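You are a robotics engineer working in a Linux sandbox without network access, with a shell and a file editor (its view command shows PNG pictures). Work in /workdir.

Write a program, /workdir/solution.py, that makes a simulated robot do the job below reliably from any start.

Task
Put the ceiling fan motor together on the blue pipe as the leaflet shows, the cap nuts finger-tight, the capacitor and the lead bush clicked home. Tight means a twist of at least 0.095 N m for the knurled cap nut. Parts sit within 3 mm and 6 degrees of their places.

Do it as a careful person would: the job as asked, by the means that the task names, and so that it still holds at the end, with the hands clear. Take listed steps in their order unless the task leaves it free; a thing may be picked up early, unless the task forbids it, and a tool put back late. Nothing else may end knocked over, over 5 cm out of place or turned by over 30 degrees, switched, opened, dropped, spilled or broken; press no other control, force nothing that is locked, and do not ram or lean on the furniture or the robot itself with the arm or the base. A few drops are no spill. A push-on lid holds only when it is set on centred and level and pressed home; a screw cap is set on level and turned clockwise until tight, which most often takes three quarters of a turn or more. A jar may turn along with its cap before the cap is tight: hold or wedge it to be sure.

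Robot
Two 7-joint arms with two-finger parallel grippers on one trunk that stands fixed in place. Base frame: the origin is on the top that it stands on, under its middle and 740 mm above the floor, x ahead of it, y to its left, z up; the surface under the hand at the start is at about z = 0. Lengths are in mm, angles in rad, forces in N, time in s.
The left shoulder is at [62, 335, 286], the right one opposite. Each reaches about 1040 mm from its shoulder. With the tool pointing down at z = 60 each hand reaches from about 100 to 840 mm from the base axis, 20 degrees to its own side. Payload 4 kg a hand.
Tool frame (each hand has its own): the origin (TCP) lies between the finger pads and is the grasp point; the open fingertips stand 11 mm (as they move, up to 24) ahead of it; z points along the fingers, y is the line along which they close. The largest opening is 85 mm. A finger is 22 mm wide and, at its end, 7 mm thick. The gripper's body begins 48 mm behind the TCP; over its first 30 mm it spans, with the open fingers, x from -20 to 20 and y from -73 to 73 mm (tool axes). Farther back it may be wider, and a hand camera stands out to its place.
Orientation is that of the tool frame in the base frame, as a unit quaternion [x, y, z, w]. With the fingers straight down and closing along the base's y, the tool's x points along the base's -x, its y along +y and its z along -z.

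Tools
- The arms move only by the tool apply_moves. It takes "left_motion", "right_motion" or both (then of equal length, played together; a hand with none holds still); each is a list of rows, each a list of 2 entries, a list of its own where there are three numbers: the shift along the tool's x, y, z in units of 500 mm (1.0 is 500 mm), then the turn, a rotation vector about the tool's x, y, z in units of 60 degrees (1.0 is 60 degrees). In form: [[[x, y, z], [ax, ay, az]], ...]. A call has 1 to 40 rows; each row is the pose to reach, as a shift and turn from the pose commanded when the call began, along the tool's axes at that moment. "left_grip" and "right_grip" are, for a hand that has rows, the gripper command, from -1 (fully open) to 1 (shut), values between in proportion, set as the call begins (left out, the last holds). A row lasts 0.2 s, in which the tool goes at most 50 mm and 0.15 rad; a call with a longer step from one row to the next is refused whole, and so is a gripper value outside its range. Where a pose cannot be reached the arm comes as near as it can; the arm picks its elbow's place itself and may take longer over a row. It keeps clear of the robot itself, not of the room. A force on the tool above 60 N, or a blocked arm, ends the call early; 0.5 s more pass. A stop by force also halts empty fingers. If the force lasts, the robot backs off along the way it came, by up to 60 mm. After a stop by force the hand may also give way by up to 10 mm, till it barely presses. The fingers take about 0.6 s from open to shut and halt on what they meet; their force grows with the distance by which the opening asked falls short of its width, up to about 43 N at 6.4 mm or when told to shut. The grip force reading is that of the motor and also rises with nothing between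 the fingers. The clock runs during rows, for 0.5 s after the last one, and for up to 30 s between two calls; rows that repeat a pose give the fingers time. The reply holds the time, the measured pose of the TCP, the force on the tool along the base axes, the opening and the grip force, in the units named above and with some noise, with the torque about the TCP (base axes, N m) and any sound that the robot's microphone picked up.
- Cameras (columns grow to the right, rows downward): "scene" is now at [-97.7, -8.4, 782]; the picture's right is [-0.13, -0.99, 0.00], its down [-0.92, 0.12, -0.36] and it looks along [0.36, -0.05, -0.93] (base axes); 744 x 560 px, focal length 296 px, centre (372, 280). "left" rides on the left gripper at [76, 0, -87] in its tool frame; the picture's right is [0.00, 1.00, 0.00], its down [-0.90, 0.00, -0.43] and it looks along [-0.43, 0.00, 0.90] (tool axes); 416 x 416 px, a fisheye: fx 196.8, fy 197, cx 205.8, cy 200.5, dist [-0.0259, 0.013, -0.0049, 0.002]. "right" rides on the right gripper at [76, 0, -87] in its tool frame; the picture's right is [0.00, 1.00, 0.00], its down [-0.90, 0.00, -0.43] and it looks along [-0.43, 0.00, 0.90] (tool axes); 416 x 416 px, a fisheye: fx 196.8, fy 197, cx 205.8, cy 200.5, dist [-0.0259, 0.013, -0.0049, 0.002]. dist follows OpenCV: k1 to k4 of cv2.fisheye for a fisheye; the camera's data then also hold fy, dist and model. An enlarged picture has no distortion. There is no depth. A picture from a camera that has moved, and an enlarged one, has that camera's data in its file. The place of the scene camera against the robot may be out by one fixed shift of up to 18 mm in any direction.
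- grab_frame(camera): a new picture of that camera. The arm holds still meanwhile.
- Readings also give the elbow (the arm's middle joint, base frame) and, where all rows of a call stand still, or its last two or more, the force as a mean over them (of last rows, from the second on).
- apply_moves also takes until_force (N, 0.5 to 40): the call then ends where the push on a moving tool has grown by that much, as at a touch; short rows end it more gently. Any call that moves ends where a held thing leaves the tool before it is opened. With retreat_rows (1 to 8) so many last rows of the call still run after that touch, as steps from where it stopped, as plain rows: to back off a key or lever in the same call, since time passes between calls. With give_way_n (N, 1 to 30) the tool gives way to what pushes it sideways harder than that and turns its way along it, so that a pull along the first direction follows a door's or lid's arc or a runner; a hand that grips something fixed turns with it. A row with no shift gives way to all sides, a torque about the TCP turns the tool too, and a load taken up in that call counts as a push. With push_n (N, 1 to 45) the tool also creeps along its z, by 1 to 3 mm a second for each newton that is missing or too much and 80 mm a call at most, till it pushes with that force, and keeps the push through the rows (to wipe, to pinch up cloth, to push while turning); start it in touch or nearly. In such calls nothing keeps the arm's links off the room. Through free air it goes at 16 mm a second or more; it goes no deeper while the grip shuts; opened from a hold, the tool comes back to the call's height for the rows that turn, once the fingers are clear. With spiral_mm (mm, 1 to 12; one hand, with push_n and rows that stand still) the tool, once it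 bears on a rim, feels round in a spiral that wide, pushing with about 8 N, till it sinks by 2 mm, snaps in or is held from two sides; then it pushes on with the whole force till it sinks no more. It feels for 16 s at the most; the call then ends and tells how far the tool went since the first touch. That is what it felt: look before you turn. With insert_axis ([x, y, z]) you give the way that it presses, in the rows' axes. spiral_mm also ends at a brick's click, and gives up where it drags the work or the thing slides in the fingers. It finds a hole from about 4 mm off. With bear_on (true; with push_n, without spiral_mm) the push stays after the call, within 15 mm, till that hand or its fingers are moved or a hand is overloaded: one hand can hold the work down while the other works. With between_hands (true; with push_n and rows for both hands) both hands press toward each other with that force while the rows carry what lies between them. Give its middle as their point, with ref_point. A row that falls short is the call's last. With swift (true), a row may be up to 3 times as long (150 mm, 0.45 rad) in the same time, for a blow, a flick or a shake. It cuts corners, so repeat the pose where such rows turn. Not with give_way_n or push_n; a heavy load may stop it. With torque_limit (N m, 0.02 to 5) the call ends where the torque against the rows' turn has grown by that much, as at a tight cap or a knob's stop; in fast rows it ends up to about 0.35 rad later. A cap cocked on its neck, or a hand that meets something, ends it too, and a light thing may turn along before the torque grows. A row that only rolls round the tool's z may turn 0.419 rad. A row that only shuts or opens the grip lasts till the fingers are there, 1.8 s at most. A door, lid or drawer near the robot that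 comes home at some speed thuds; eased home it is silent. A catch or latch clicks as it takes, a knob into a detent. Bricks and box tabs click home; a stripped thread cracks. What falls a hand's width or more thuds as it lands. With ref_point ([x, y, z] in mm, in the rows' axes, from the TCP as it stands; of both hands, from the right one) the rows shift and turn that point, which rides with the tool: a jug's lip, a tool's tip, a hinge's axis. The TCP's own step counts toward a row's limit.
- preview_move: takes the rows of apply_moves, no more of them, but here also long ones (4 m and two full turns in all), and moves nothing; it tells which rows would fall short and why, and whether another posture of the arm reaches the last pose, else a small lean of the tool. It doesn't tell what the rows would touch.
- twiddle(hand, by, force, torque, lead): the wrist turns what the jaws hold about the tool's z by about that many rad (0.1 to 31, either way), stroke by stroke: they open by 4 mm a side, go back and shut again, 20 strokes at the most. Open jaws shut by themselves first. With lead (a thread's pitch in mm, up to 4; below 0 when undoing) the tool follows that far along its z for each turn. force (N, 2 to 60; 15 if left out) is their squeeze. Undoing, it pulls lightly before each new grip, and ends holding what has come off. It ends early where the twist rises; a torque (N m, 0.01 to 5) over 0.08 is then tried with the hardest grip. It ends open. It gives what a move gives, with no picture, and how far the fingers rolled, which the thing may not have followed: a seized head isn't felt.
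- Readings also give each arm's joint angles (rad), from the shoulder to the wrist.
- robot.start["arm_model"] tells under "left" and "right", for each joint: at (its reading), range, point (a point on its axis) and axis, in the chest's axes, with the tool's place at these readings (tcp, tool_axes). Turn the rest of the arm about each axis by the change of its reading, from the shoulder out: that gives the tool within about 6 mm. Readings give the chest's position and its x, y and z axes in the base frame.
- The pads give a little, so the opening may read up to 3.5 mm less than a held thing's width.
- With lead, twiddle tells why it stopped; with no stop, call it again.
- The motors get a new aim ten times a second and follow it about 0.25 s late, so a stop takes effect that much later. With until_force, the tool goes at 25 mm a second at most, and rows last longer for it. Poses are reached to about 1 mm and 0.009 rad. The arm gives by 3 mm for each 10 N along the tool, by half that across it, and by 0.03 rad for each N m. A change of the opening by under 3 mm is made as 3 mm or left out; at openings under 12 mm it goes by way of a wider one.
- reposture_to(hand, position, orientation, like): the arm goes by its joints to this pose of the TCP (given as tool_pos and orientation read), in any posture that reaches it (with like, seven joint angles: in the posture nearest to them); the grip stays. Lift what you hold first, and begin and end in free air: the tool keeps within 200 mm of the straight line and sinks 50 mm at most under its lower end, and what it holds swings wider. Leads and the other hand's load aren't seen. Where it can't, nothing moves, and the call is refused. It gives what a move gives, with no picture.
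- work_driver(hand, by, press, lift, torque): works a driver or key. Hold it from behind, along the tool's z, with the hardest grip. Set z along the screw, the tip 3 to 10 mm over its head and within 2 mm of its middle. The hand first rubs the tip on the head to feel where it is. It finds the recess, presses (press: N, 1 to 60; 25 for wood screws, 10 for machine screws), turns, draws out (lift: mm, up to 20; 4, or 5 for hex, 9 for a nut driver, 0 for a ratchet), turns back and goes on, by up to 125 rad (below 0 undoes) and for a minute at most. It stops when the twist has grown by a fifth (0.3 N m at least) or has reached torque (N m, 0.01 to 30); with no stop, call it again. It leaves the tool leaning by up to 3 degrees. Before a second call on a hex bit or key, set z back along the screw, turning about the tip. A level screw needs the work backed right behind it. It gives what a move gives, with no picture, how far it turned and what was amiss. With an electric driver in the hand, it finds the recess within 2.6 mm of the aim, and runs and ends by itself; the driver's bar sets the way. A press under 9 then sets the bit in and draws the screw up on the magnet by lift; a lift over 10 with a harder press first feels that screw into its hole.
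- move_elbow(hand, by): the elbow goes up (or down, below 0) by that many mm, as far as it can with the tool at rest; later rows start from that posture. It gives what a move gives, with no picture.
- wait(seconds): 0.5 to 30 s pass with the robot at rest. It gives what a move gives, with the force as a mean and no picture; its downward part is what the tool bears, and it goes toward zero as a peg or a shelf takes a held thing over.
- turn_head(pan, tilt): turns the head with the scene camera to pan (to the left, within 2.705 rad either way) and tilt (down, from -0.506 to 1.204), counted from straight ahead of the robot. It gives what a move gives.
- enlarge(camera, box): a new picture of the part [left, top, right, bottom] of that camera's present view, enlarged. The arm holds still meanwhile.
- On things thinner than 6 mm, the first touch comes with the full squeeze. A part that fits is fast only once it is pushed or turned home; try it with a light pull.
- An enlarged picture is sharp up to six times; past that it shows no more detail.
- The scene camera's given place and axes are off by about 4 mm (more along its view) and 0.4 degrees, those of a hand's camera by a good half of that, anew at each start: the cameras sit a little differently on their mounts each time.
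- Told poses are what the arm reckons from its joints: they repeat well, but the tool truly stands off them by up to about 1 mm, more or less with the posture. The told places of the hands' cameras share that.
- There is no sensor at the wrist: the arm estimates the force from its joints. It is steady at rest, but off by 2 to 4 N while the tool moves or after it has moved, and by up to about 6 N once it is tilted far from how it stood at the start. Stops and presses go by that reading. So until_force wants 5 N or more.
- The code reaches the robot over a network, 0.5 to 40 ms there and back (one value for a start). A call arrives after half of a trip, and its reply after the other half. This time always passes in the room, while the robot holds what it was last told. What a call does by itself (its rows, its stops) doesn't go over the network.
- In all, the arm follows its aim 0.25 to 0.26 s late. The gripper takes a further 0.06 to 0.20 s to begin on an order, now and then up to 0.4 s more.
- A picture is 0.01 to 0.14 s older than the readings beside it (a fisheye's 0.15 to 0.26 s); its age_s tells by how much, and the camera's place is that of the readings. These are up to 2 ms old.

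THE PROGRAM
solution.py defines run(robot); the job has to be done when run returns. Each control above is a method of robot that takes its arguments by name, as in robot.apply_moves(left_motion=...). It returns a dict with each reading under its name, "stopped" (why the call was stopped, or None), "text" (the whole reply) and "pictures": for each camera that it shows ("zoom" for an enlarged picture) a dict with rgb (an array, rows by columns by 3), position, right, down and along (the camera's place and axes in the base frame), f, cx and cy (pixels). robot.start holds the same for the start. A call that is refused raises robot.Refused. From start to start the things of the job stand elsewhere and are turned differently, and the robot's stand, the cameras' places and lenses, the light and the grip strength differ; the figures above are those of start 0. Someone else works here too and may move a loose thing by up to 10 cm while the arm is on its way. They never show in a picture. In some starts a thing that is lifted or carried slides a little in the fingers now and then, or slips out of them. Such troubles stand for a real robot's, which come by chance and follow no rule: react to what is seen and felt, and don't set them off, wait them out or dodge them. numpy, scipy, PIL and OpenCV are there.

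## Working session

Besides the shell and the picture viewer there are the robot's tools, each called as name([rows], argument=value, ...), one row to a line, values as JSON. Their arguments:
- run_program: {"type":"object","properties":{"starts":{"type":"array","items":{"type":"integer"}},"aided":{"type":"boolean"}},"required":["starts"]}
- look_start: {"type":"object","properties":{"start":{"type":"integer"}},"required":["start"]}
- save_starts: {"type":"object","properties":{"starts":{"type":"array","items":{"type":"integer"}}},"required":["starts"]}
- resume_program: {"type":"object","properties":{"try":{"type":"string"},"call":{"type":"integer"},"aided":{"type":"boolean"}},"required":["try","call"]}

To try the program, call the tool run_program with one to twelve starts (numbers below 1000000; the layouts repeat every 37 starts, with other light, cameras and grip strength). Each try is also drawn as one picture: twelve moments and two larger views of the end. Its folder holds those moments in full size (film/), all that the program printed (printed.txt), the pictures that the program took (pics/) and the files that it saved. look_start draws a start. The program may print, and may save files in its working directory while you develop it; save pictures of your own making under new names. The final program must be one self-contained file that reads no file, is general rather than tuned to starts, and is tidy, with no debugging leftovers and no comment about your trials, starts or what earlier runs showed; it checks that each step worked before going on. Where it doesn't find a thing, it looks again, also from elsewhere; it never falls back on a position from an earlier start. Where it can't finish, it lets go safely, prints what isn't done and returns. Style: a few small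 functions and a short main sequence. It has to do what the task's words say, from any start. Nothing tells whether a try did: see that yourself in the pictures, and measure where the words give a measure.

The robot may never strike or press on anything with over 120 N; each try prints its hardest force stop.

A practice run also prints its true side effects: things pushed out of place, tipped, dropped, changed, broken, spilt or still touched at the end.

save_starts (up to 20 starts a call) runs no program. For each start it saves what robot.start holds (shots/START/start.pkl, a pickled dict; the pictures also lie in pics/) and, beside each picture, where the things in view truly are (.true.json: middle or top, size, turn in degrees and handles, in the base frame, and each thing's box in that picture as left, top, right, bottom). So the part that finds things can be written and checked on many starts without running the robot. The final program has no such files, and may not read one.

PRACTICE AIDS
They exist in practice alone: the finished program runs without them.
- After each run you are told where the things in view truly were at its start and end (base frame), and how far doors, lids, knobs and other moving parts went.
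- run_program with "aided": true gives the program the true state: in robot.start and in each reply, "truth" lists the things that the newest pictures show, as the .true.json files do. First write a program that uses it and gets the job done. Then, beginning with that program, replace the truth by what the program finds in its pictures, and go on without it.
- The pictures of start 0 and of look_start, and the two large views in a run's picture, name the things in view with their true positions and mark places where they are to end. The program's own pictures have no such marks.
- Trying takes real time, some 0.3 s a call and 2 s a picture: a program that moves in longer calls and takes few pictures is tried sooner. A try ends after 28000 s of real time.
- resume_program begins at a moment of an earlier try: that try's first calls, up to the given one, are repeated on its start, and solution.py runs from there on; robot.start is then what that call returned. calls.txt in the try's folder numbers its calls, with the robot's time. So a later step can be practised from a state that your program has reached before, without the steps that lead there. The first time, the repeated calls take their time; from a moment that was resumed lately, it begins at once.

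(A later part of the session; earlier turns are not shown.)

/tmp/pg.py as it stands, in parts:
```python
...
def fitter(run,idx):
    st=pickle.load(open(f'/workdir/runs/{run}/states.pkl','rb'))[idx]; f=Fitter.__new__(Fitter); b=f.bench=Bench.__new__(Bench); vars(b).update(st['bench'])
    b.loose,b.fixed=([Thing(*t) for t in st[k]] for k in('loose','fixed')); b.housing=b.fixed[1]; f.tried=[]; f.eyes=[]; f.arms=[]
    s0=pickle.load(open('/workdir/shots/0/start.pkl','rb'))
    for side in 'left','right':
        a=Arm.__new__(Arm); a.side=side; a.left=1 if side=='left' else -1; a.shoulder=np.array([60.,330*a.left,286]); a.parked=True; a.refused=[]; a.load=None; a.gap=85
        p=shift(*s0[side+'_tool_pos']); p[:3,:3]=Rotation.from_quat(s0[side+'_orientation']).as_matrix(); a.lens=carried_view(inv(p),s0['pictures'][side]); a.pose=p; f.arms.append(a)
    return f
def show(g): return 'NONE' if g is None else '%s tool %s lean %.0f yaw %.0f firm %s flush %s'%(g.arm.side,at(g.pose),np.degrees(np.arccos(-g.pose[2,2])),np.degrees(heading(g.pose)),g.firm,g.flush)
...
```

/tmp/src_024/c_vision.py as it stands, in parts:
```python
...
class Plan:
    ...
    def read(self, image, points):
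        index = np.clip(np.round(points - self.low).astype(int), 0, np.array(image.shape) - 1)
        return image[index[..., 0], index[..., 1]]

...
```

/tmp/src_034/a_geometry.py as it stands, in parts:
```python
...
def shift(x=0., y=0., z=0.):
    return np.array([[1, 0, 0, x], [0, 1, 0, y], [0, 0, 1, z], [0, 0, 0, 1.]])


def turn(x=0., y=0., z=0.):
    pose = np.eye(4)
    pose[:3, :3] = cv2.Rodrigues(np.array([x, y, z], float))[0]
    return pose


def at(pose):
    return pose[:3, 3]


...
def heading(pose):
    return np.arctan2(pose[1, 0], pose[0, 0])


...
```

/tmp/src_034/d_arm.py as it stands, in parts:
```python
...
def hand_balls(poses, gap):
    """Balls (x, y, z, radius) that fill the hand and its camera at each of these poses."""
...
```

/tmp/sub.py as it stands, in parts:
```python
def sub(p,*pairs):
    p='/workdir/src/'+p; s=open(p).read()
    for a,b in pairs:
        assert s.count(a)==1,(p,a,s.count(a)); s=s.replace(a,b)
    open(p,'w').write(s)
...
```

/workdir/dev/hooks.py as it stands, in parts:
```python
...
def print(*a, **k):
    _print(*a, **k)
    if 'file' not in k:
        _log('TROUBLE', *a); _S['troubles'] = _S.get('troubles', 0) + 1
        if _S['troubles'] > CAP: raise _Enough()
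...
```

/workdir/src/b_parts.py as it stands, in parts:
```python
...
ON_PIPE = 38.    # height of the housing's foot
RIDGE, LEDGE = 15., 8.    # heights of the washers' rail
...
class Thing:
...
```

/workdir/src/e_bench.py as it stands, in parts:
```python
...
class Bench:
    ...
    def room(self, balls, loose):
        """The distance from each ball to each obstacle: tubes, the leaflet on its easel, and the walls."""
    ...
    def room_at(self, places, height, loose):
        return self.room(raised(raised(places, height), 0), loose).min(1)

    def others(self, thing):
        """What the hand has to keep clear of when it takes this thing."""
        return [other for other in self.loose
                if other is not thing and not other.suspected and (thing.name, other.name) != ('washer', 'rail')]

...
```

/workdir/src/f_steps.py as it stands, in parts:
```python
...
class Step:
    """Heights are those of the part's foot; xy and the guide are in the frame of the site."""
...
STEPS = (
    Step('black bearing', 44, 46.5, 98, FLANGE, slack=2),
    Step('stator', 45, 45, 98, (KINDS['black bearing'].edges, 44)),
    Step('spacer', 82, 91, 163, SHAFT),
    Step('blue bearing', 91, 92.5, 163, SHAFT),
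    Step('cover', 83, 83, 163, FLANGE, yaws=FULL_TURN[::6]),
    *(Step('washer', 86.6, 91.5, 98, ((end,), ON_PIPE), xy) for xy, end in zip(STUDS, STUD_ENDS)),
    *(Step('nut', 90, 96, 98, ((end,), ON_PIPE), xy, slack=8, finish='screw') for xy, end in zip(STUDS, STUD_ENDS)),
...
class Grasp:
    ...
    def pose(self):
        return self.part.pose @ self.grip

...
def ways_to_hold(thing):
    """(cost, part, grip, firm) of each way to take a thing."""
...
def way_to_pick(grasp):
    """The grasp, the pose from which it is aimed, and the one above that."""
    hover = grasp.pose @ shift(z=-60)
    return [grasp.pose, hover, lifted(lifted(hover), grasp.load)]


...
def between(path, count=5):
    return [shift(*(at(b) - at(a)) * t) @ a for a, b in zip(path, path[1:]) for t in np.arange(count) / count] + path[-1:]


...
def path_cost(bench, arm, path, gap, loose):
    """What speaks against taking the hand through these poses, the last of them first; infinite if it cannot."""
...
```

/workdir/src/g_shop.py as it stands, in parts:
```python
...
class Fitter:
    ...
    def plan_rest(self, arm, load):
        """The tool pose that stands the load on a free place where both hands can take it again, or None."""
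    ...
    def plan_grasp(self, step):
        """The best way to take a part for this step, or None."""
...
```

```bash
cd /workdir; cat > /tmp/e3.py <<'E'
exec(open('/tmp/sub.py').read())
sub('f_steps.py',("Step('washer', 86.6, 91.5, 98, ((end,), ON_PIPE), xy)","Step('washer', 86.6, 91.5, 98, ((end,), ON_PIPE), xy, slack=3.5)"))
E
python3 /tmp/e3.py; cat > /tmp/t5.py <<'E'
exec(open('/tmp/pg.py').read().split("if __name__")[0])
def sh(g): return 'NONE' if g is None else show(g)+' sign %.0f'%np.sign(g.pose[2,0])
for run in '034_start124','034_start133':
    f=fitter(run,5); b=f.bench; rail=next(t for t in b.loose if t.name=='rail')
    for k in range(4):
        g=f.plan_grasp(STEPS[5+k]); print(run,at(g.thing.pose),sh(g),'' if g.firm else at(f.plan_rest(g.arm,g.load))); b.loose.remove(g.thing)
    for x in (-60,-20,20,60):
        for y in (-15,15):
            t=Thing('washer',rail.pose@shift(x,y,LEDGE)@turn(z=np.sign(y)*np.pi/2)); b.loose.append(t)
            print('   ledge',at(t.pose),sh(f.plan_grasp(STEPS[8]))); b.loose.remove(t)
    t=Thing('washer',rail.pose@shift(20,11,11)@turn(x=-.6)); b.loose.append(t); print('   tilted',at(t.pose),sh(f.plan_grasp(STEPS[8])))
E
export OMP_NUM_THREADS=1; ./build.sh dev; (timeout 200 python3 dev/fake.py 13 > /tmp/fk.txt 2>&1 &) ; timeout 200 python3 /tmp/t5.py; sleep 20; tail -8 /tmp/fk.txt | cut -c1-200
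```

```text
1893 solution.py
034_start124 [193.15 289.48  15.  ] right tool [193.9  285.46  35.71] lean 10 yaw -79 firm True flush False sign -1 
034_start124 [185.81 328.73  15.  ] right tool [187.07 322.01  36.46] lean 30 yaw 101 firm True flush False sign 1 
034_start124 [179.56 367.3   15.  ] left tool [177.52 378.24  35.2 ] lean 43 yaw 101 firm False flush False sign -1 [397.   -60.36  23.89]
034_start124 [172.47 406.54  15.  ] right tool [174.42 404.26  41.96] lean 30 yaw 131 firm False flush True sign 1 [404.07 -28.32  26.96]
   ledge [209.09 291.23   8.  ] right tool [214.99 292.33  32.69] lean 0 yaw 11 firm True flush True sign 0
   ledge [179.6  285.72   8.  ] right tool [174.69 284.8   34.21] lean 10 yaw 11 firm True flush True sign -1
   ledge [201.75 330.55   8.  ] right tool [207.64 331.65  32.69] lean 0 yaw 11 firm True flush True sign 0
   ledge [172.26 325.04   8.  ] left tool [180.87 326.65  33.7 ] lean 43 yaw 11 firm False flush True sign -1
   ledge [194.4  369.87   8.  ] left tool [203.02 371.48  33.7 ] lean 43 yaw 11 firm False flush True sign -1
   ledge [164.91 364.36   8.  ] left tool [173.53 365.97  33.7 ] lean 43 yaw 11 firm False flush True sign -1
   ledge [187.06 409.19   8.  ] left tool [195.67 410.8   33.7 ] lean 43 yaw 11 firm False flush True sign -1
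   ledge [157.57 403.68   8.  ] left tool [166.18 405.29  33.7 ] lean 43 yaw 11 firm False flush True sign -1
   tilted [168.84 365.09  11.  ] NONE
034_start133 [197.07 262.15  15.  ] right tool [197.88 258.14  35.71] lean 10 yaw 101 firm True flush False sign 1 
034_start133 [189.   301.61  15.  ] right tool [189.94 296.89  36.5 ] lean 20 yaw 101 firm True flush False sign 1 
034_start133 [180.85 340.66  15.  ] right tool [183.03 329.75  35.2 ] lean 43 yaw 101 firm False flush False sign 1 [409.13 190.12  23.89]
034_start133 [172.55 379.91  15.  ] right tool [174.53 377.66  41.96] lean 30 yaw 131 firm False flush True sign 1 [375.56 199.76  26.96]
   ledge [211.9  263.63   8.  ] right tool [217.79 264.81  32.69] lean 0 yaw 11 firm True flush True sign 0
   ledge [182.49 257.75   8.  ] right tool [177.58 256.77  34.21] lean 10 yaw 11 firm True flush True sign -1
   ledge [204.06 302.85   8.  ] right tool [209.95 304.03  32.69] lean 0 yaw 11 firm True flush True sign 0
   ledge [174.65 296.97   8.  ] right tool [169.74 295.99  34.21] lean 10 yaw 11 firm True flush True sign -1
   ledge [196.22 342.08   8.  ] right tool [202.11 343.25  32.69] lean 0 yaw 11 firm True flush True sign 0
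   ledge [166.8 336.2   8. ] left tool [175.4  337.92  33.7 ] lean 43 yaw 11 firm False flush True sign -1
   ledge [188.38 381.3    8.  ] left tool [196.98 383.02  33.7 ] lean 43 yaw 11 firm False flush True sign -1
   ledge [158.96 375.42   8.  ] left tool [167.56 377.14  33.7 ] lean 43 yaw 11 firm False flush True sign -1
   tilted [170.73 336.98  11.  ] NONE
```

```bash
cd /workdir; for i in $(seq 40); do pgrep -f dev/fake.py >/dev/null || break; sleep 3; done; tail -8 /tmp/fk.txt | cut -c1-200; pgrep -f dev/fake.py; rm -rf /tmp/src_035; cp -r src /tmp/src_035
```

```text
  washer          1.9s j9 m29 p7 r pick washer lean 30 EDGE swing 1.2; set down [367. -22.]; r pick washer lean 0 swing 0.8 
  nut             2.4s j6 m19 p5 l pick nut lean 0 swing 0.4 
  nut             3.8s j6 m32 p7 l pick nut lean 43 swing 0.9; set down [ 392. -147.]; l pick nut lean 0 swing -1.0 
  nut             3.7s j7 m32 p7 l pick nut lean 43 swing -2.5; set down [392. -72.]; l pick nut lean 0 swing -0.9 
  nut             3.1s j8 m32 p7 r pick nut lean 20 EDGE swing 1.6; set down [392. -47.]; r pick nut lean 0 swing 0.7 
  clip            0.1s j3 m15 p5 r pick clip lean 10 swing 0.2 
  capacitor       2.1s j14 m40 p8 l pick lying capacitor lean 0 swing -1.3; set down [417. 403.]; l pick lying capacitor lean 25 swing -0.2; set down [ 317. -247.]; l pick capacitor lean 0 swing -1.2 
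  bush            2.6s j5 m29 p7 l pick bush lean 20 EDGE swing -1.5; set down [367. -22.]; l pick bush lean 0 swing -0.9 
```

```bash
cd /workdir; cat > /tmp/t6.py <<'E'
exec(open('/tmp/pg.py').read().split("if __name__")[0])
for run,name,idx in ('034_start124','bush',15),('034_start133','bush',15),('034_start124','nut',9),('034_start133','nut',9),('034_start118','nut',9):
    f=fitter(run,5); b=f.bench
    for t in [t for t in b.loose if t.name==name and b.room_at(at(t.pose)[None,:2],2,[])[0]<70]:
        print(run,name,at(t.pose)); res=[]
        for cost,part,grip,firm in ways_to_hold(t):
            for arm in f.arms:
                g=Grasp(arm,t,part,grip,firm)
                c=path_cost(b,arm,way_to_pick(g),g.gap,b.others(t))
                if c<200:
                    balls=hand_balls(between(way_to_pick(g)),g.gap); R=b.room(balls,b.others(t)); room=R.min(0); hi=balls[:,2]>60
                    k=np.argmin(np.where(hi,R[:,:2].min(1),999))
                    res.append((cost+c,'%s lean %.0f yaw %.0f firm %d base %.0f path %.0f robot %s high %.0f (ball r %.0f z %.0f) other %.0f'%(arm.side,np.degrees(np.arccos(-g.pose[2,2]))*np.sign(g.pose[2,0]),np.degrees(heading(g.pose)),firm,cost,c,room[:6].min().round(),R[k,:2].min(),balls[k,3],balls[k,2],room[6:].min())))
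        res.sort()
        for c,s in [r for r in res if 'firm 1' in r[1]][:3]+[r for r in res if 'firm 0' in r[1]][:1]: print('   %.0f'%c,s)
E
OMP_NUM_THREADS=1 python3 /tmp/t6.py
```

```text
034_start124 bush [  51.28 -248.81    0.  ]
   30 left lean -30 yaw 75 firm 1 base 5 path 24 robot 12.0 high 33 (ball r 22 z 135) other 122
   31 left lean 43 yaw -105 firm 1 base 9 path 23 robot 14.0 high 26 (ball r 22 z 156) other 118
   32 right lean -43 yaw 60 firm 1 base 9 path 23 robot 9.0 high 42 (ball r 8 z 62) other 104
   29 left lean -20 yaw 75 firm 0 base 25 path 4 robot 23.0 high 24 (ball r 22 z 135) other 124
034_start133 bush [  71.44 -254.98    0.  ]
   22 right lean -43 yaw 75 firm 1 base 9 path 13 robot 13.0 high 54 (ball r 4 z 63) other 82
   28 left lean -30 yaw 75 firm 1 base 5 path 23 robot 11.0 high 29 (ball r 22 z 135) other 126
   30 left lean 43 yaw -90 firm 1 base 9 path 22 robot 12.0 high 21 (ball r 22 z 156) other 133
   54 left lean -20 yaw 75 firm 0 base 25 path 29 robot 19.0 high 19 (ball r 22 z 135) other 129
034_start124 nut [182.62  87.93   0.  ]
   6 right lean -10 yaw 180 firm 1 base 2 path 3 robot 33.0 high 135 (ball r 27 z 228) other 16
   6 right lean 10 yaw 15 firm 1 base 2 path 3 robot 60.0 high 142 (ball r 14 z 163) other 14
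   6 right lean -10 yaw -165 firm 1 base 2 path 3 robot 20.0 high 142 (ball r 14 z 163) other 14
   28 right lean -20 yaw 150 firm 0 base 25 path 3 robot 47.0 high 67 (ball r 27 z 207) other 20
034_start124 nut [111.65 388.64   0.  ]
   18 left lean -43 yaw 45 firm 1 base 9 path 9 robot 15.0 high 53 (ball r 4 z 60) other 16
   22 left lean -43 yaw 60 firm 1 base 9 path 13 robot 13.0 high 51 (ball r 4 z 60) other 14
   26 left lean -43 yaw 30 firm 1 base 9 path 18 robot 11.0 high 49 (ball r 4 z 60) other 17
034_start124 nut [-50.33 381.65   0.  ]
   17 left lean -30 yaw 120 firm 1 base 5 path 12 robot 49.0 high 65 (ball r 8 z 60) other 47
   17 left lean -43 yaw -120 firm 1 base 9 path 9 robot 30.0 high 30 (ball r 14 z 84) other 11
   18 left lean -30 yaw 105 firm 1 base 5 path 13 robot 48.0 high 56 (ball r 8 z 68) other 91
   96 right lean -15 yaw -135 firm 0 base 25 path 71 robot 27.0 high 27 (ball r 14 z 101) other 57
034_start133 nut [275.65 173.49   0.  ]
   3 right lean 0 yaw 60 firm 1 base 0 path 3 robot 142.0 high 142 (ball r 14 z 104) other 16
   3 right lean 0 yaw 75 firm 1 base 0 path 3 robot 143.0 high 143 (ball r 27 z 180) other 17
   3 right lean 0 yaw 90 firm 1 base 0 path 3 robot 131.0 high 131 (ball r 27 z 180) other 17
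   28 right lean -10 yaw 60 firm 0 base 25 path 3 robot 141.0 high 141 (ball r 14 z 125) other 23
034_start133 nut [101.62 258.44   0.  ]
   10 right lean -30 yaw -60 firm 1 base 5 path 5 robot 19.0 high 36 (ball r 22 z 136) other 41
   13 right lean -30 yaw -45 firm 1 base 5 path 7 robot 15.0 high 35 (ball r 22 z 136) other 37
   16 left lean -43 yaw -75 firm 1 base 9 path 7 robot 17.0 high 55 (ball r 4 z 60) other 24
   28 right lean -20 yaw -30 firm 0 base 25 path 3 robot 22.0 high 24 (ball r 22 z 135) other 40
034_start133 nut [228.42 166.35   0.  ]
   3 right lean 0 yaw 75 firm 1 base 0 path 3 robot 105.0 high 105 (ball r 27 z 180) other 16
   3 right lean 0 yaw 90 firm 1 base 0 path 3 robot 95.0 high 95 (ball r 27 z 180) other 17
   3 right lean 0 yaw 105 firm 1 base 0 path 3 robot 91.0 high 91 (ball r 27 z 180) other 17
   28 right lean -15 yaw 75 firm 0 base 25 path 3 robot 95.0 high 95 (ball r 14 z 159) other 15
034_start133 nut [106.06  55.71   0.  ]
   5 right lean -10 yaw 90 firm 1 base 2 path 3 robot 25.0 high 96 (ball r 22 z 172) other 30
   5 right lean -10 yaw 75 firm 1 base 2 path 3 robot 23.0 high 99 (ball r 27 z 228) other 26
   5 right lean -10 yaw 60 firm 1 base 2 path 3 robot 21.0 high 109 (ball r 27 z 228) other 27
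   28 right lean -15 yaw 90 firm 0 base 25 path 3 robot 37.0 high 73 (ball r 27 z 217) other 34
034_start118 nut [314.62 200.36   0.  ]
   3 right lean 0 yaw 90 firm 1 base 0 path 3 robot 157.0 high 157 (ball r 27 z 180) other 13
   3 right lean 0 yaw 105 firm 1 base 0 path 3 robot 147.0 high 147 (ball r 27 z 180) other 14
   3 right lean 0 yaw 120 firm 1 base 0 path 3 robot 142.0 high 142 (ball r 27 z 180) other 14
   28 right lean -10 yaw 120 firm 0 base 25 path 3 robot 106.0 high 106 (ball r 27 z 226) other 34
034_start118 nut [285.07  78.56   0.  ]
   6 right lean 10 yaw 15 firm 1 base 2 path 3 robot 145.0 high 207 (ball r 14 z 163) other 14
   6 right lean 10 yaw 0 firm 1 base 2 path 3 robot 149.0 high 199 (ball r 50 z 358) other 15
   6 right lean -10 yaw 180 firm 1 base 2 path 3 robot 107.0 high 177 (ball r 27 z 228) other 15
   28 left lean -20 yaw -135 firm 0 base 25 path 3 robot 82.0 high 219 (ball r 14 z 99) other 19
034_start118 nut [157.25 351.05   0.  ]
   7 right lean -20 yaw -45 firm 1 base 3 path 3 robot 20.0 high 22 (ball r 14 z 101) other 57
   7 right lean -20 yaw -30 firm 1 base 3 path 4 robot 27.0 high 31 (ball r 22 z 138) other 55
   9 right lean -30 yaw -30 firm 1 base 5 path 3 robot 26.0 high 40 (ball r 8 z 60) other 36
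   28 right lean -20 yaw -45 firm 0 base 25 path 3 robot 30.0 high 32 (ball r 14 z 99) other 50
```

run_program(starts=[161,170,70,38,40,78,48,51,54,55,56,57], aided=false)

```text
start 161: the program ran to its end; ended at 1764 s after 656 calls; force stops 0; side effects: none; picture: runs/035_start161/film.png
truly, at the start (base frame, mm): black-sealed bearing middle [227.0, -29.0, 5.0], turned -156.0 degrees; rewound fan stator middle [186.0, -146.0, 59.0], turned -147.0 degrees; brass spacer middle [355.0, -182.0, 5.0], turned 20.0 degrees; blue-sealed bearing middle [156.0, 18.0, 6.0], turned -3.0 degrees; brown top cover middle [342.0, 289.0, 12.0], turned -95.0 degrees; red fibre washer middle [172.0, 407.0, 17.0], turned -80.0 degrees; red fibre washer middle [179.0, 368.0, 17.0], turned -80.0 degrees; red fibre washer middle [187.0, 328.0, 17.0], turned -80.0 degrees; red fibre washer middle [194.0, 289.0, 17.0], turned -80.0 degrees; capacitor clip middle [474.0, -242.0, 8.0], turned -167.0 degrees; knurled cap nut middle [112.0, 390.0, 8.0], turned 34.0 degrees; knurled cap nut middle [333.0, 455.0, 8.0], turned -168.0 degrees; knurled cap nut middle [183.0, 87.0, 8.0], turned 49.0 degrees; knurled cap nut middle [-50.0, 382.0, 8.0], turned -101.0 degrees; white running capacitor middle [248.0, -270.0, 14.0], turned -164.0 degrees; black lead bush middle [51.0, -249.0, 7.0], turned -120.0 degrees
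truly, at the end (base frame, mm): black-sealed bearing middle [285.0, 97.0, 49.0], turned -123.0 degrees; rewound fan stator middle [285.0, 97.0, 104.0], turned -161.0 degrees; brass spacer middle [284.0, 97.0, 86.0], turned 32.0 degrees; blue-sealed bearing middle [285.0, 97.0, 96.0], turned 0.0 degrees; brown top cover middle [285.0, 96.0, 95.0], turned 180.0 degrees; red fibre washer middle [338.0, 150.0, 88.0], turned -158.0 degrees; red fibre washer middle [232.0, 44.0, 88.0], turned -21.0 degrees; red fibre washer middle [232.0, 150.0, 88.0], turned 175.0 degrees; red fibre washer middle [338.0, 43.0, 88.0], turned -47.0 degrees; capacitor clip middle [285.0, 78.0, 119.0], turned -89.0 degrees; knurled cap nut middle [231.0, 44.0, 97.0], turned 96.0 degrees; knurled cap nut middle [338.0, 43.0, 97.0], turned 107.0 degrees; knurled cap nut middle [339.0, 150.0, 97.0], turned 8.0 degrees; white running capacitor middle [285.0, 64.0, 138.0], turned -61.0 degrees; black lead bush middle [285.0, 97.0, 160.0], turned -26.0 degrees

start 170: the program ran to its end; ended at 2054 s after 785 calls; force stops 0; side effects: none; picture: runs/035_start170/film.png
truly, at the start (base frame, mm): rewound fan stator middle [169.0, -153.0, 60.0], turned -93.0 degrees; brass spacer middle [396.0, 122.0, 5.0], turned 164.0 degrees; blue-sealed bearing middle [364.0, -49.0, 6.0], turned 146.0 degrees; brown top cover middle [363.0, 362.0, 12.0], turned 105.0 degrees; red fibre washer middle [173.0, 380.0, 17.0], turned -78.0 degrees; red fibre washer middle [181.0, 341.0, 17.0], turned -78.0 degrees; red fibre washer middle [189.0, 302.0, 17.0], turned -78.0 degrees; red fibre washer middle [197.0, 263.0, 17.0], turned -78.0 degrees; capacitor clip middle [424.0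, -165.0, 8.0], turned 23.0 degrees; knurled cap nut middle [229.0, 167.0, 8.0], turned -30.0 degrees; knurled cap nut middle [106.0, 57.0, 8.0], turned -159.0 degrees; knurled cap nut middle [102.0, 259.0, 8.0], turned -152.0 degrees; knurled cap nut middle [276.0, 175.0, 8.0], turned -145.0 degrees; white running capacitor middle [288.0, -234.0, 14.0], turned -124.0 degrees; black lead bush middle [72.0, -254.0, 7.0], turned 106.0 degrees; motor leaflet middle [579.0, 45.0, 133.0], turned -90.0 degrees
truly, at the end (base frame, mm): rewound fan stator middle [285.0, 46.0, 104.0], turned 178.0 degrees; brass spacer middle [285.0, 46.0, 86.0], turned 118.0 degrees; blue-sealed bearing middle [285.0, 46.0, 96.0], turned 128.0 degrees; brown top cover middle [285.0, 46.0, 95.0], turned -1.0 degrees; red fibre washer middle [339.0, 98.0, 88.0], turned -152.0 degrees; red fibre washer middle [230.0, -7.0, 88.0], turned -136.0 degrees; red fibre washer middle [233.0, 101.0, 88.0], turned 135.0 degrees; red fibre washer middle [337.0, -8.0, 88.0], turned -47.0 degrees; capacitor clip middle [284.0, 27.0, 119.0], turned -91.0 degrees; knurled cap nut middle [337.0, -8.0, 97.0], turned -169.0 degrees; knurled cap nut middle [231.0, -7.0, 97.0], turned -123.0 degrees; knurled cap nut middle [339.0, 98.0, 97.0], turned 32.0 degrees; knurled cap nut middle [232.0, 100.0, 97.0], turned -74.0 degrees; white running capacitor middle [284.0, 13.0, 139.0], turned 71.0 degrees; black lead bush middle [285.0, 46.0, 160.0], turned 112.0 degrees
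nut: the thread did not take

start 70: the program ran to its end; ended at 1711 s after 628 calls; force stops 0; side effects: none; picture: runs/035_start70/film.png
truly, at the start (base frame, mm): black-sealed bearing middle [475.0, -30.0, 5.0], turned -111.0 degrees; rewound fan stator middle [297.0, -271.0, 59.0], turned -166.0 degrees; brass spacer middle [232.0, -64.0, 5.0], turned -71.0 degrees; blue-sealed bearing middle [467.0, -146.0, 6.0], turned -161.0 degrees; brown top cover middle [407.0, 254.0, 12.0], turned -76.0 degrees; red fibre washer middle [149.0, 272.0, 17.0], turned -72.0 degrees; red fibre washer middle [162.0, 234.0, 17.0], turned -72.0 degrees; red fibre washer middle [175.0, 196.0, 17.0], turned -72.0 degrees; red fibre washer middle [187.0, 158.0, 17.0], turned -72.0 degrees; capacitor clip middle [150.0, -262.0, 8.0], turned -30.0 degrees; knurled cap nut middle [201.0, 43.0, 8.0], turned 104.0 degrees; knurled cap nut middle [490.0, 382.0, 8.0], turned 177.0 degrees; knurled cap nut middle [240.0, 126.0, 8.0], turned 30.0 degrees; white running capacitor middle [261.0, -156.0, 14.0], turned 57.0 degrees; black lead bush middle [466.0, 116.0, 7.0], turned 95.0 degrees; studded rotor housing middle [335.0, 45.0, 68.0], turned -90.0 degrees
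truly, at the end (base frame, mm): black-sealed bearing middle [334.0, 44.0, 49.0], turned -109.0 degrees; rewound fan stator middle [334.0, 44.0, 104.0], turned -78.0 degrees; brass spacer middle [334.0, 44.0, 86.0], turned -85.0 degrees; blue-sealed bearing middle [333.0, 44.0, 96.0], turned -131.0 degrees; brown top cover middle [333.0, 44.0, 95.0], turned -91.0 degrees; red fibre washer middle [388.0, 96.0, 88.0], turned 47.0 degrees; red fibre washer middle [279.0, -9.0, 88.0], turned -134.0 degrees; red fibre washer middle [281.0, 98.0, 88.0], turned -47.0 degrees; red fibre washer middle [386.0, -11.0, 88.0], turned -46.0 degrees; capacitor clip middle [334.0, 25.0, 119.0], turned -90.0 degrees; knurled cap nut middle [281.0, 98.0, 97.0], turned -169.0 degrees; knurled cap nut middle [388.0, 96.0, 97.0], turned -154.0 degrees; knurled cap nut middle [280.0, -9.0, 97.0], turned -35.0 degrees; knurled cap nut middle [386.0, -10.0, 97.0], turned 103.0 degrees; white running capacitor middle [334.0, 11.0, 138.0], turned -77.0 degrees; black lead bush middle [334.0, 44.0, 160.0], turned 113.0 degrees

start 38: the program ran to its end; ended at 1848 s after 651 calls; force stops 0; side effects: none; picture: runs/035_start38/film.png
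truly, at the start (base frame, mm): black-sealed bearing middle [523.0, -357.0, 5.0], turned -133.0 degrees; rewound fan stator middle [364.0, -159.0, 59.0], turned -2.0 degrees; brass spacer middle [196.0, -40.0, 5.0], turned 164.0 degrees; blue-sealed bearing middle [274.0, 98.0, 6.0], turned 101.0 degrees; brown top cover middle [443.0, 362.0, 12.0], turned -99.0 degrees; red fibre washer middle [301.0, 346.0, 17.0], turned -89.0 degrees; red fibre washer middle [302.0, 306.0, 17.0], turned -89.0 degrees; red fibre washer middle [302.0, 266.0, 17.0], turned -89.0 degrees; capacitor clip middle [153.0, -120.0, 8.0], turned 15.0 degrees; knurled cap nut middle [242.0, 432.0, 8.0], turned -150.0 degrees; knurled cap nut middle [199.0, 133.0, 8.0], turned -29.0 degrees; knurled cap nut middle [350.0, -4.0, 8.0], turned -102.0 degrees; knurled cap nut middle [224.0, 34.0, 8.0], turned 3.0 degrees; white running capacitor middle [526.0, -98.0, 14.0], turned -22.0 degrees; black lead bush middle [502.0, -31.0, 7.0], turned -88.0 degrees; studded rotor housing middle [385.0, 95.0, 68.0], turned -90.0 degrees
truly, at the end (base frame, mm): black-sealed bearing middle [386.0, 96.0, 49.0], turned -73.0 degrees; rewound fan stator middle [386.0, 96.0, 104.0], turned 48.0 degrees; brass spacer middle [386.0, 96.0, 86.0], turned 165.0 degrees; blue-sealed bearing middle [386.0, 96.0, 96.0], turned 71.0 degrees; brown top cover middle [386.0, 97.0, 95.0], turned -180.0 degrees; capacitor clip middle [386.0, 77.0, 119.0], turned -90.0 degrees; knurled cap nut middle [439.0, 150.0, 97.0], turned 93.0 degrees; knurled cap nut middle [332.0, 149.0, 97.0], turned -139.0 degrees; knurled cap nut middle [439.0, 43.0, 97.0], turned 21.0 degrees; white running capacitor middle [547.0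, -118.0, 13.0], turned -17.0 degrees; black lead bush middle [502.0, -31.0, 7.0], turned -88.0 degrees
nut: the thread did not take
clip: it slipped out
capacitor: it slipped out
Stopped, since no capacitor was found where it can be taken. Not fitted: capacitor, bush

start 40: the program ran to its end; ended at 1748 s after 655 calls; force stops 0; side effects: none; picture: runs/035_start40/film.png
truly, at the start (base frame, mm): black-sealed bearing middle [436.0, -275.0, 5.0], turned 68.0 degrees; rewound fan stator middle [230.0, -294.0, 59.0], turned -148.0 degrees; brass spacer middle [531.0, -316.0, 5.0], turned 150.0 degrees; blue-sealed bearing middle [238.0, 76.0, 6.0], turned 94.0 degrees; brown top cover middle [448.0, 196.0, 12.0], turned -97.0 degrees; red fibre washer middle [228.0, 292.0, 17.0], turned -68.0 degrees; red fibre washer middle [243.0, 254.0, 17.0], turned -68.0 degrees; red fibre washer middle [258.0, 217.0, 17.0], turned -68.0 degrees; red fibre washer middle [273.0, 180.0, 17.0], turned -68.0 degrees; capacitor clip middle [330.0, -146.0, 8.0], turned -76.0 degrees; knurled cap nut middle [300.0, 100.0, 8.0], turned 37.0 degrees; knurled cap nut middle [456.0, 340.0, 8.0], turned -177.0 degrees; knurled cap nut middle [133.0, 275.0, 8.0], turned 38.0 degrees; knurled cap nut middle [273.0, -31.0, 8.0], turned 100.0 degrees; white running capacitor middle [390.0, -363.0, 14.0], turned -113.0 degrees; black lead bush middle [205.0, -85.0, 7.0], turned -8.0 degrees
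truly, at the end (base frame, mm): black-sealed bearing middle [385.0, -5.0, 49.0], turned 137.0 degrees; rewound fan stator middle [385.0, -5.0, 104.0], turned -76.0 degrees; brass spacer middle [385.0, -5.0, 86.0], turned -173.0 degrees; blue-sealed bearing middle [385.0, -5.0, 96.0], turned 113.0 degrees; brown top cover middle [385.0, -5.0, 95.0], turned -90.0 degrees; red fibre washer middle [439.0, 48.0, 88.0], turned -136.0 degrees; red fibre washer middle [331.0, -58.0, 88.0], turned -156.0 degrees; red fibre washer middle [332.0, 48.0, 88.0], turned -46.0 degrees; red fibre washer middle [438.0, -59.0, 88.0], turned -45.0 degrees; capacitor clip middle [386.0, -24.0, 119.0], turned -88.0 degrees; knurled cap nut middle [438.0, -59.0, 97.0], turned 60.0 degrees; knurled cap nut middle [439.0, 48.0, 97.0], turned 73.0 degrees; knurled cap nut middle [332.0, 48.0, 97.0], turned 26.0 degrees; white running capacitor middle [386.0, -38.0, 138.0], turned -125.0 degrees; black lead bush middle [385.0, -5.0, 160.0], turned -24.0 degrees
black bearing: it slipped out
black bearing: it slipped out
black bearing: it slipped out
spacer: the fingers did not get it

start 78: the program ran to its end; ended at 2086 s after 810 calls; force stops 0; side effects: none; picture: runs/035_start78/film.png
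truly, at the start (base frame, mm): black-sealed bearing middle [234.0, -117.0, 5.0], turned -98.0 degrees; rewound fan stator middle [194.0, 88.0, 59.0], turned -112.0 degrees; brass spacer middle [422.0, -230.0, 5.0], turned -35.0 degrees; blue-sealed bearing middle [552.0, -274.0, 6.0], turned 98.0 degrees; brown top cover middle [444.0, 270.0, 12.0], turned 101.0 degrees; red fibre washer middle [263.0, 341.0, 17.0], turned -101.0 degrees; red fibre washer middle [256.0, 302.0, 17.0], turned -101.0 degrees; red fibre washer middle [248.0, 263.0, 17.0], turned -101.0 degrees; red fibre washer middle [240.0, 224.0, 17.0], turned -101.0 degrees; capacitor clip middle [224.0, -229.0, 8.0], turned -159.0 degrees; knurled cap nut middle [244.0, 392.0, 8.0], turned 0.0 degrees; knurled cap nut middle [148.0, -39.0, 8.0], turned 77.0 degrees; knurled cap nut middle [191.0, 224.0, 8.0], turned 84.0 degrees; white running capacitor middle [523.0, 3.0, 14.0], turned 123.0 degrees; black lead bush middle [520.0, 73.0, 7.0], turned 173.0 degrees; stator rest middle [425.0, -155.0, 13.0], turned -90.0 degrees
truly, at the end (base frame, mm): black-sealed bearing middle [384.0, 45.0, 49.0], turned -86.0 degrees; rewound fan stator middle [384.0, 45.0, 104.0], turned -111.0 degrees; brass spacer middle [384.0, 45.0, 86.0], turned -46.0 degrees; blue-sealed bearing middle [384.0, 45.0, 96.0], turned 150.0 degrees; brown top cover middle [383.0, 45.0, 95.0], turned 89.0 degrees; red fibre washer middle [330.0, -8.0, 88.0], turned -138.0 degrees; red fibre washer middle [439.0, 97.0, 88.0], turned -90.0 degrees; red fibre washer middle [331.0, 99.0, 88.0], turned -45.0 degrees; red fibre washer middle [437.0, -9.0, 88.0], turned 138.0 degrees; capacitor clip middle [384.0, 25.0, 119.0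], turned -91.0 degrees; knurled cap nut middle [439.0, 98.0, 97.0], turned 14.0 degrees; knurled cap nut middle [331.0, -8.0, 97.0], turned 43.0 degrees; knurled cap nut middle [332.0, 99.0, 97.0], turned 11.0 degrees; knurled cap nut middle [437.0, -9.0, 97.0], turned -78.0 degrees; white running capacitor middle [384.0, 11.0, 138.0], turned 129.0 degrees; black lead bush middle [384.0, 45.0, 160.0], turned 113.0 degrees
spacer: it slipped out
washer: it did not go down into its place
nut: it slipped out
nut: the fingers did not get it
nut: the fingers did not get it
nut: the fingers did not get it
nut: the fingers did not get it
nut: the fingers did not get it

start 48: the program ran to its end; ended at 1666 s after 622 calls; force stops 0; side effects: none; picture: runs/035_start48/film.png
truly, at the start (base frame, mm): black-sealed bearing middle [221.0, 141.0, 5.0], turned 150.0 degrees; rewound fan stator middle [198.0, -249.0, 59.0], turned -103.0 degrees; brass spacer middle [485.0, -65.0, 5.0], turned -61.0 degrees; blue-sealed bearing middle [528.0, -367.0, 6.0], turned -142.0 degrees; brown top cover middle [463.0, 241.0, 12.0], turned -107.0 degrees; capacitor clip middle [288.0, -130.0, 8.0], turned -33.0 degrees; knurled cap nut middle [181.0, 226.0, 8.0], turned -126.0 degrees; knurled cap nut middle [131.0, 237.0, 8.0], turned 94.0 degrees; knurled cap nut middle [241.0, -13.0, 8.0], turned -162.0 degrees; white running capacitor middle [431.0, -446.0, 14.0], turned 140.0 degrees; black lead bush middle [351.0, -275.0, 7.0], turned 84.0 degrees; studded rotor housing middle [385.0, -5.0, 68.0], turned -90.0 degrees; stator rest middle [425.0, -205.0, 13.0], turned -90.0 degrees; washer rest middle [299.0, 185.0, 8.0], turned -101.0 degrees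; motor leaflet middle [681.0, -15.0, 133.0], turned -90.0 degrees
truly, at the end (base frame, mm): black-sealed bearing middle [385.0, -5.0, 49.0], turned 142.0 degrees; rewound fan stator middle [385.0, -5.0, 104.0], turned -28.0 degrees; blue-sealed bearing middle [385.0, -5.0, 96.0], turned -95.0 degrees; brown top cover middle [385.0, -5.0, 95.0], turned -90.0 degrees; red fibre washer middle [438.0, -59.0, 88.0], turned -46.0 degrees; capacitor clip middle [386.0, -24.0, 119.0], turned -88.0 degrees; knurled cap nut middle [331.0, -58.0, 97.0], turned -179.0 degrees; knurled cap nut middle [438.0, 48.0, 97.0], turned 98.0 degrees; knurled cap nut middle [332.0, 48.0, 97.0], turned -163.0 degrees; knurled cap nut middle [438.0, -59.0, 97.0], turned -82.0 degrees; white running capacitor middle [386.0, -37.0, 138.0], turned -132.0 degrees; black lead bush middle [385.0, -5.0, 160.0], turned 146.0 degrees
nut: it slipped out
clip: it slipped out

start 51: the program ran to its end; ended at 1718 s after 632 calls; force stops 0; side effects: none; picture: runs/035_start51/film.png
truly, at the start (base frame, mm): black-sealed bearing middle [373.0, -35.0, 5.0], turned -158.0 degrees; rewound fan stator middle [173.0, -86.0, 59.0], turned -70.0 degrees; brass spacer middle [201.0, -350.0, 5.0], turned 136.0 degrees; blue-sealed bearing middle [205.0, 9.0, 6.0], turned 132.0 degrees; brown top cover middle [402.0, 318.0, 12.0], turned -85.0 degrees; red fibre washer middle [260.0, 390.0, 17.0], turned -90.0 degrees; red fibre washer middle [260.0, 350.0, 17.0], turned -90.0 degrees; red fibre washer middle [260.0, 310.0, 17.0], turned -90.0 degrees; red fibre washer middle [260.0, 270.0, 17.0], turned -90.0 degrees; capacitor clip middle [130.0, -227.0, 8.0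], turned -44.0 degrees; knurled cap nut middle [154.0, 182.0, 8.0], turned -158.0 degrees; knurled cap nut middle [349.0, 482.0, 8.0], turned -15.0 degrees; white running capacitor middle [457.0, -119.0, 14.0], turned -153.0 degrees; black lead bush middle [204.0, 65.0, 7.0], turned -85.0 degrees; studded rotor housing middle [335.0, 95.0, 68.0], turned -90.0 degrees; motor leaflet middle [629.0, 95.0, 133.0], turned -90.0 degrees
truly, at the end (base frame, mm): black-sealed bearing middle [334.0, 95.0, 49.0], turned -144.0 degrees; rewound fan stator middle [334.0, 95.0, 104.0], turned -71.0 degrees; brass spacer middle [334.0, 95.0, 86.0], turned -105.0 degrees; blue-sealed bearing middle [334.0, 95.0, 96.0], turned 135.0 degrees; brown top cover middle [334.0, 95.0, 95.0], turned -89.0 degrees; red fibre washer middle [387.0, 149.0, 88.0], turned -134.0 degrees; red fibre washer middle [282.0, 41.0, 88.0], turned -141.0 degrees; red fibre washer middle [280.0, 147.0, 88.0], turned 133.0 degrees; red fibre washer middle [388.0, 42.0, 88.0], turned 134.0 degrees; capacitor clip middle [334.0, 76.0, 119.0], turned -89.0 degrees; knurled cap nut middle [388.0, 42.0, 97.0], turned -121.0 degrees; knurled cap nut middle [387.0, 149.0, 97.0], turned -163.0 degrees; knurled cap nut middle [280.0, 148.0, 97.0], turned -166.0 degrees; knurled cap nut middle [281.0, 41.0, 97.0], turned -131.0 degrees; white running capacitor middle [334.0, 63.0, 138.0], turned 58.0 degrees; black lead bush middle [334.0, 95.0, 160.0], turned -39.0 degrees
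nut: stopped (left hand): the held thing left the tool; the commanded pose is now the measured one
nut: it slipped out
capacitor: the arm finds no way there

start 54: the program ran to its end; ended at 1605 s after 573 calls; force stops 0; side effects: none; picture: runs/035_start54/film.png
truly, at the start (base frame, mm): black-sealed bearing middle [226.0, 173.0, 5.0], turned -86.0 degrees; rewound fan stator middle [149.0, -159.0, 59.0], turned -59.0 degrees; brass spacer middle [447.0, 13.0, 5.0], turned -123.0 degrees; blue-sealed bearing middle [488.0, -157.0, 6.0], turned -64.0 degrees; brown top cover middle [413.0, 298.0, 12.0], turned 169.0 degrees; red fibre washer middle [231.0, 368.0, 17.0], turned -80.0 degrees; red fibre washer middle [238.0, 328.0, 17.0], turned -80.0 degrees; red fibre washer middle [245.0, 289.0, 17.0], turned -80.0 degrees; red fibre washer middle [251.0, 249.0, 17.0], turned -80.0 degrees; capacitor clip middle [342.0, -293.0, 8.0], turned -19.0 degrees; knurled cap nut middle [185.0, 444.0, 8.0], turned 13.0 degrees; knurled cap nut middle [98.0, 515.0, 8.0], turned -129.0 degrees; knurled cap nut middle [150.0, 105.0, 8.0], turned -166.0 degrees; knurled cap nut middle [199.0, 531.0, 8.0], turned 33.0 degrees; white running capacitor middle [277.0, -131.0, 14.0], turned 83.0 degrees; black lead bush middle [359.0, -188.0, 7.0], turned -46.0 degrees
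truly, at the end (base frame, mm): black-sealed bearing middle [335.0, 145.0, 49.0], turned -119.0 degrees; rewound fan stator middle [335.0, 145.0, 104.0], turned 45.0 degrees; blue-sealed bearing middle [335.0, 146.0, 96.0], turned -52.0 degrees; brown top cover middle [334.0, 145.0, 95.0], turned -180.0 degrees; red fibre washer middle [387.0, 199.0, 88.0], turned -135.0 degrees; red fibre washer middle [280.0, 198.0, 88.0], turned -45.0 degrees; capacitor clip middle [335.0, 126.0, 119.0], turned -90.0 degrees; knurled cap nut middle [281.0, 198.0, 97.0], turned 32.0 degrees; knurled cap nut middle [388.0, 199.0, 97.0], turned -110.0 degrees; knurled cap nut middle [388.0, 92.0, 97.0], turned -105.0 degrees; knurled cap nut middle [281.0, 91.0, 97.0], turned -125.0 degrees; white running capacitor middle [335.0, 112.0, 138.0], turned -120.0 degrees; black lead bush middle [335.0, 145.0, 160.0], turned -91.0 degrees

start 55: the program ran to its end; ended at 1572 s after 560 calls; force stops 0; side effects: none; picture: runs/035_start55/film.png
truly, at the start (base frame, mm): black-sealed bearing middle [394.0, -361.0, 5.0], turned -167.0 degrees; rewound fan stator middle [303.0, -295.0, 59.0], turned -53.0 degrees; brass spacer middle [280.0, -15.0, 5.0], turned 147.0 degrees; blue-sealed bearing middle [495.0, -131.0, 6.0], turned 177.0 degrees; brown top cover middle [440.0, 299.0, 12.0], turned 175.0 degrees; red fibre washer middle [250.0, 395.0, 17.0], turned -101.0 degrees; red fibre washer middle [242.0, 356.0, 17.0], turned -101.0 degrees; red fibre washer middle [235.0, 316.0, 17.0], turned -101.0 degrees; red fibre washer middle [227.0, 277.0, 17.0], turned -101.0 degrees; capacitor clip middle [402.0, -273.0, 8.0], turned -11.0 degrees;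 knurled cap nut middle [202.0, 218.0, 8.0], turned 76.0 degrees; knurled cap nut middle [254.0, 58.0, 8.0], turned 62.0 degrees; knurled cap nut middle [210.0, 91.0, 8.0], turned 80.0 degrees; knurled cap nut middle [350.0, 437.0, 8.0], turned 145.0 degrees; white running capacitor middle [145.0, -31.0, 14.0], turned -111.0 degrees; black lead bush middle [519.0, 100.0, 7.0], turned -7.0 degrees
truly, at the end (base frame, mm): black-sealed bearing middle [384.0, 95.0, 49.0], turned -106.0 degrees; rewound fan stator middle [385.0, 95.0, 104.0], turned 5.0 degrees; brass spacer middle [384.0, 95.0, 86.0], turned 135.0 degrees; blue-sealed bearing middle [385.0, 95.0, 96.0], turned -138.0 degrees; brown top cover middle [385.0, 95.0, 95.0], turned -180.0 degrees; red fibre washer middle [438.0, 148.0, 88.0], turned -135.0 degrees; red fibre washer middle [331.0, 42.0, 88.0], turned -136.0 degrees; red fibre washer middle [331.0, 148.0, 88.0], turned 131.0 degrees; red fibre washer middle [437.0, 41.0, 88.0], turned 135.0 degrees; capacitor clip middle [385.0, 76.0, 119.0], turned -90.0 degrees; knurled cap nut middle [438.0, 42.0, 97.0], turned 54.0 degrees; knurled cap nut middle [331.0, 148.0, 97.0], turned 125.0 degrees; knurled cap nut middle [331.0, 42.0, 97.0], turned 85.0 degrees; knurled cap nut middle [438.0, 148.0, 97.0], turned 149.0 degrees; white running capacitor middle [384.0, 62.0, 138.0], turned 118.0 degrees; black lead bush middle [385.0, 95.0, 160.0], turned -68.0 degrees

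start 56: the program ran to its end; ended at 1773 s after 681 calls; force stops 0; side effects: none; picture: runs/035_start56/film.png
truly, at the start (base frame, mm): black-sealed bearing middle [194.0, -110.0, 5.0], turned -128.0 degrees; rewound fan stator middle [421.0, -232.0, 60.0], turned 71.0 degrees; brass spacer middle [520.0, -273.0, 5.0], turned 87.0 degrees; blue-sealed bearing middle [163.0, 8.0, 6.0], turned 170.0 degrees; brown top cover middle [446.0, 191.0, 12.0], turned -90.0 degrees; red fibre washer middle [286.0, 200.0, 17.0], turned -74.0 degrees; red fibre washer middle [297.0, 161.0, 17.0], turned -74.0 degrees; red fibre washer middle [307.0, 122.0, 17.0], turned -74.0 degrees; red fibre washer middle [318.0, 84.0, 17.0], turned -74.0 degrees; capacitor clip middle [273.0, -84.0, 8.0], turned 3.0 degrees; knurled cap nut middle [315.0, 337.0, 8.0], turned -156.0 degrees; knurled cap nut middle [334.0, 265.0, 8.0], turned -5.0 degrees; knurled cap nut middle [302.0, 368.0, 8.0], turned 98.0 degrees; white running capacitor middle [529.0, -119.0, 14.0], turned -175.0 degrees; black lead bush middle [491.0, 16.0, 7.0], turned -44.0 degrees; studded rotor housing middle [385.0, -5.0, 68.0], turned -90.0 degrees
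truly, at the end (base frame, mm): black-sealed bearing middle [384.0, -6.0, 49.0], turned 71.0 degrees; rewound fan stator middle [384.0, -6.0, 104.0], turned 144.0 degrees; brass spacer middle [384.0, -5.0, 86.0], turned 130.0 degrees; blue-sealed bearing middle [383.0, -6.0, 96.0], turned 6.0 degrees; brown top cover middle [383.0, -6.0, 95.0], turned -90.0 degrees; red fibre washer middle [331.0, -59.0, 88.0], turned -155.0 degrees; red fibre washer middle [330.0, 47.0, 88.0], turned 135.0 degrees; red fibre washer middle [437.0, -59.0, 88.0], turned -45.0 degrees; red fibre washer middle [438.0, 47.0, 88.0], turned -140.0 degrees; capacitor clip middle [383.0, -25.0, 119.0], turned -92.0 degrees; knurled cap nut middle [330.0, -59.0, 97.0], turned 118.0 degrees; knurled cap nut middle [437.0, -60.0, 97.0], turned -118.0 degrees; knurled cap nut middle [331.0, 48.0, 97.0], turned 137.0 degrees; knurled cap nut middle [437.0, 47.0, 97.0], turned -44.0 degrees; white running capacitor middle [382.0, -39.0, 138.0], turned -63.0 degrees; black lead bush middle [384.0, -6.0, 160.0], turned -157.0 degrees
black bearing: it slipped out
blue bearing: it slipped out
capacitor: stopped (left hand): the held thing left the tool; the commanded pose is now the measured one
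capacitor: it slipped out
capacitor: the arm finds no way there

start 57: the program ran to its end; ended at 1518 s after 517 calls; force stops 0; side effects: none; picture: runs/035_start57/film.png
truly, at the start (base frame, mm): black-sealed bearing middle [499.0, 8.0, 5.0], turned -25.0 degrees; rewound fan stator middle [383.0, -387.0, 59.0], turned -79.0 degrees; brass spacer middle [225.0, 14.0, 5.0], turned -114.0 degrees; blue-sealed bearing middle [219.0, -192.0, 6.0], turned -157.0 degrees; brown top cover middle [461.0, 305.0, 12.0], turned -108.0 degrees; red fibre washer middle [209.0, 304.0, 17.0], turned -63.0 degrees; red fibre washer middle [227.0, 268.0, 17.0], turned -63.0 degrees; red fibre washer middle [245.0, 233.0, 17.0], turned -63.0 degrees; capacitor clip middle [570.0, -281.0, 8.0], turned -35.0 degrees; knurled cap nut middle [279.0, 15.0, 8.0], turned -136.0 degrees; knurled cap nut middle [287.0, -51.0, 8.0], turned 98.0 degrees; white running capacitor middle [135.0, -230.0, 14.0], turned 54.0 degrees; black lead bush middle [226.0, 74.0, 7.0], turned 46.0 degrees; studded rotor housing middle [385.0, -5.0, 68.0], turned -90.0 degrees; stator rest middle [425.0, -205.0, 13.0], turned -90.0 degrees; washer rest middle [236.0, 250.0, 8.0], turned -63.0 degrees
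truly, at the end (base frame, mm): black-sealed bearing middle [384.0, -5.0, 49.0], turned -55.0 degrees; rewound fan stator middle [384.0, -5.0, 104.0], turned 40.0 degrees; brass spacer middle [384.0, -5.0, 86.0], turned -126.0 degrees; blue-sealed bearing middle [384.0, -5.0, 96.0], turned -144.0 degrees; brown top cover middle [384.0, -5.0, 95.0], turned -180.0 degrees; red fibre washer middle [437.0, 49.0, 88.0], turned -134.0 degrees; red fibre washer middle [330.0, 48.0, 88.0], turned -44.0 degrees; red fibre washer middle [331.0, -58.0, 88.0], turned -134.0 degrees; capacitor clip middle [383.0, -24.0, 119.0], turned -91.0 degrees; knurled cap nut middle [437.0, 49.0, 97.0], turned -76.0 degrees; knurled cap nut middle [330.0, -59.0, 97.0], turned 101.0 degrees; white running capacitor middle [383.0, -38.0, 139.0], turned -154.0 degrees; black lead bush middle [384.0, -5.0, 160.0], turned 46.0 degrees
capacitor: the arm cannot get there
```

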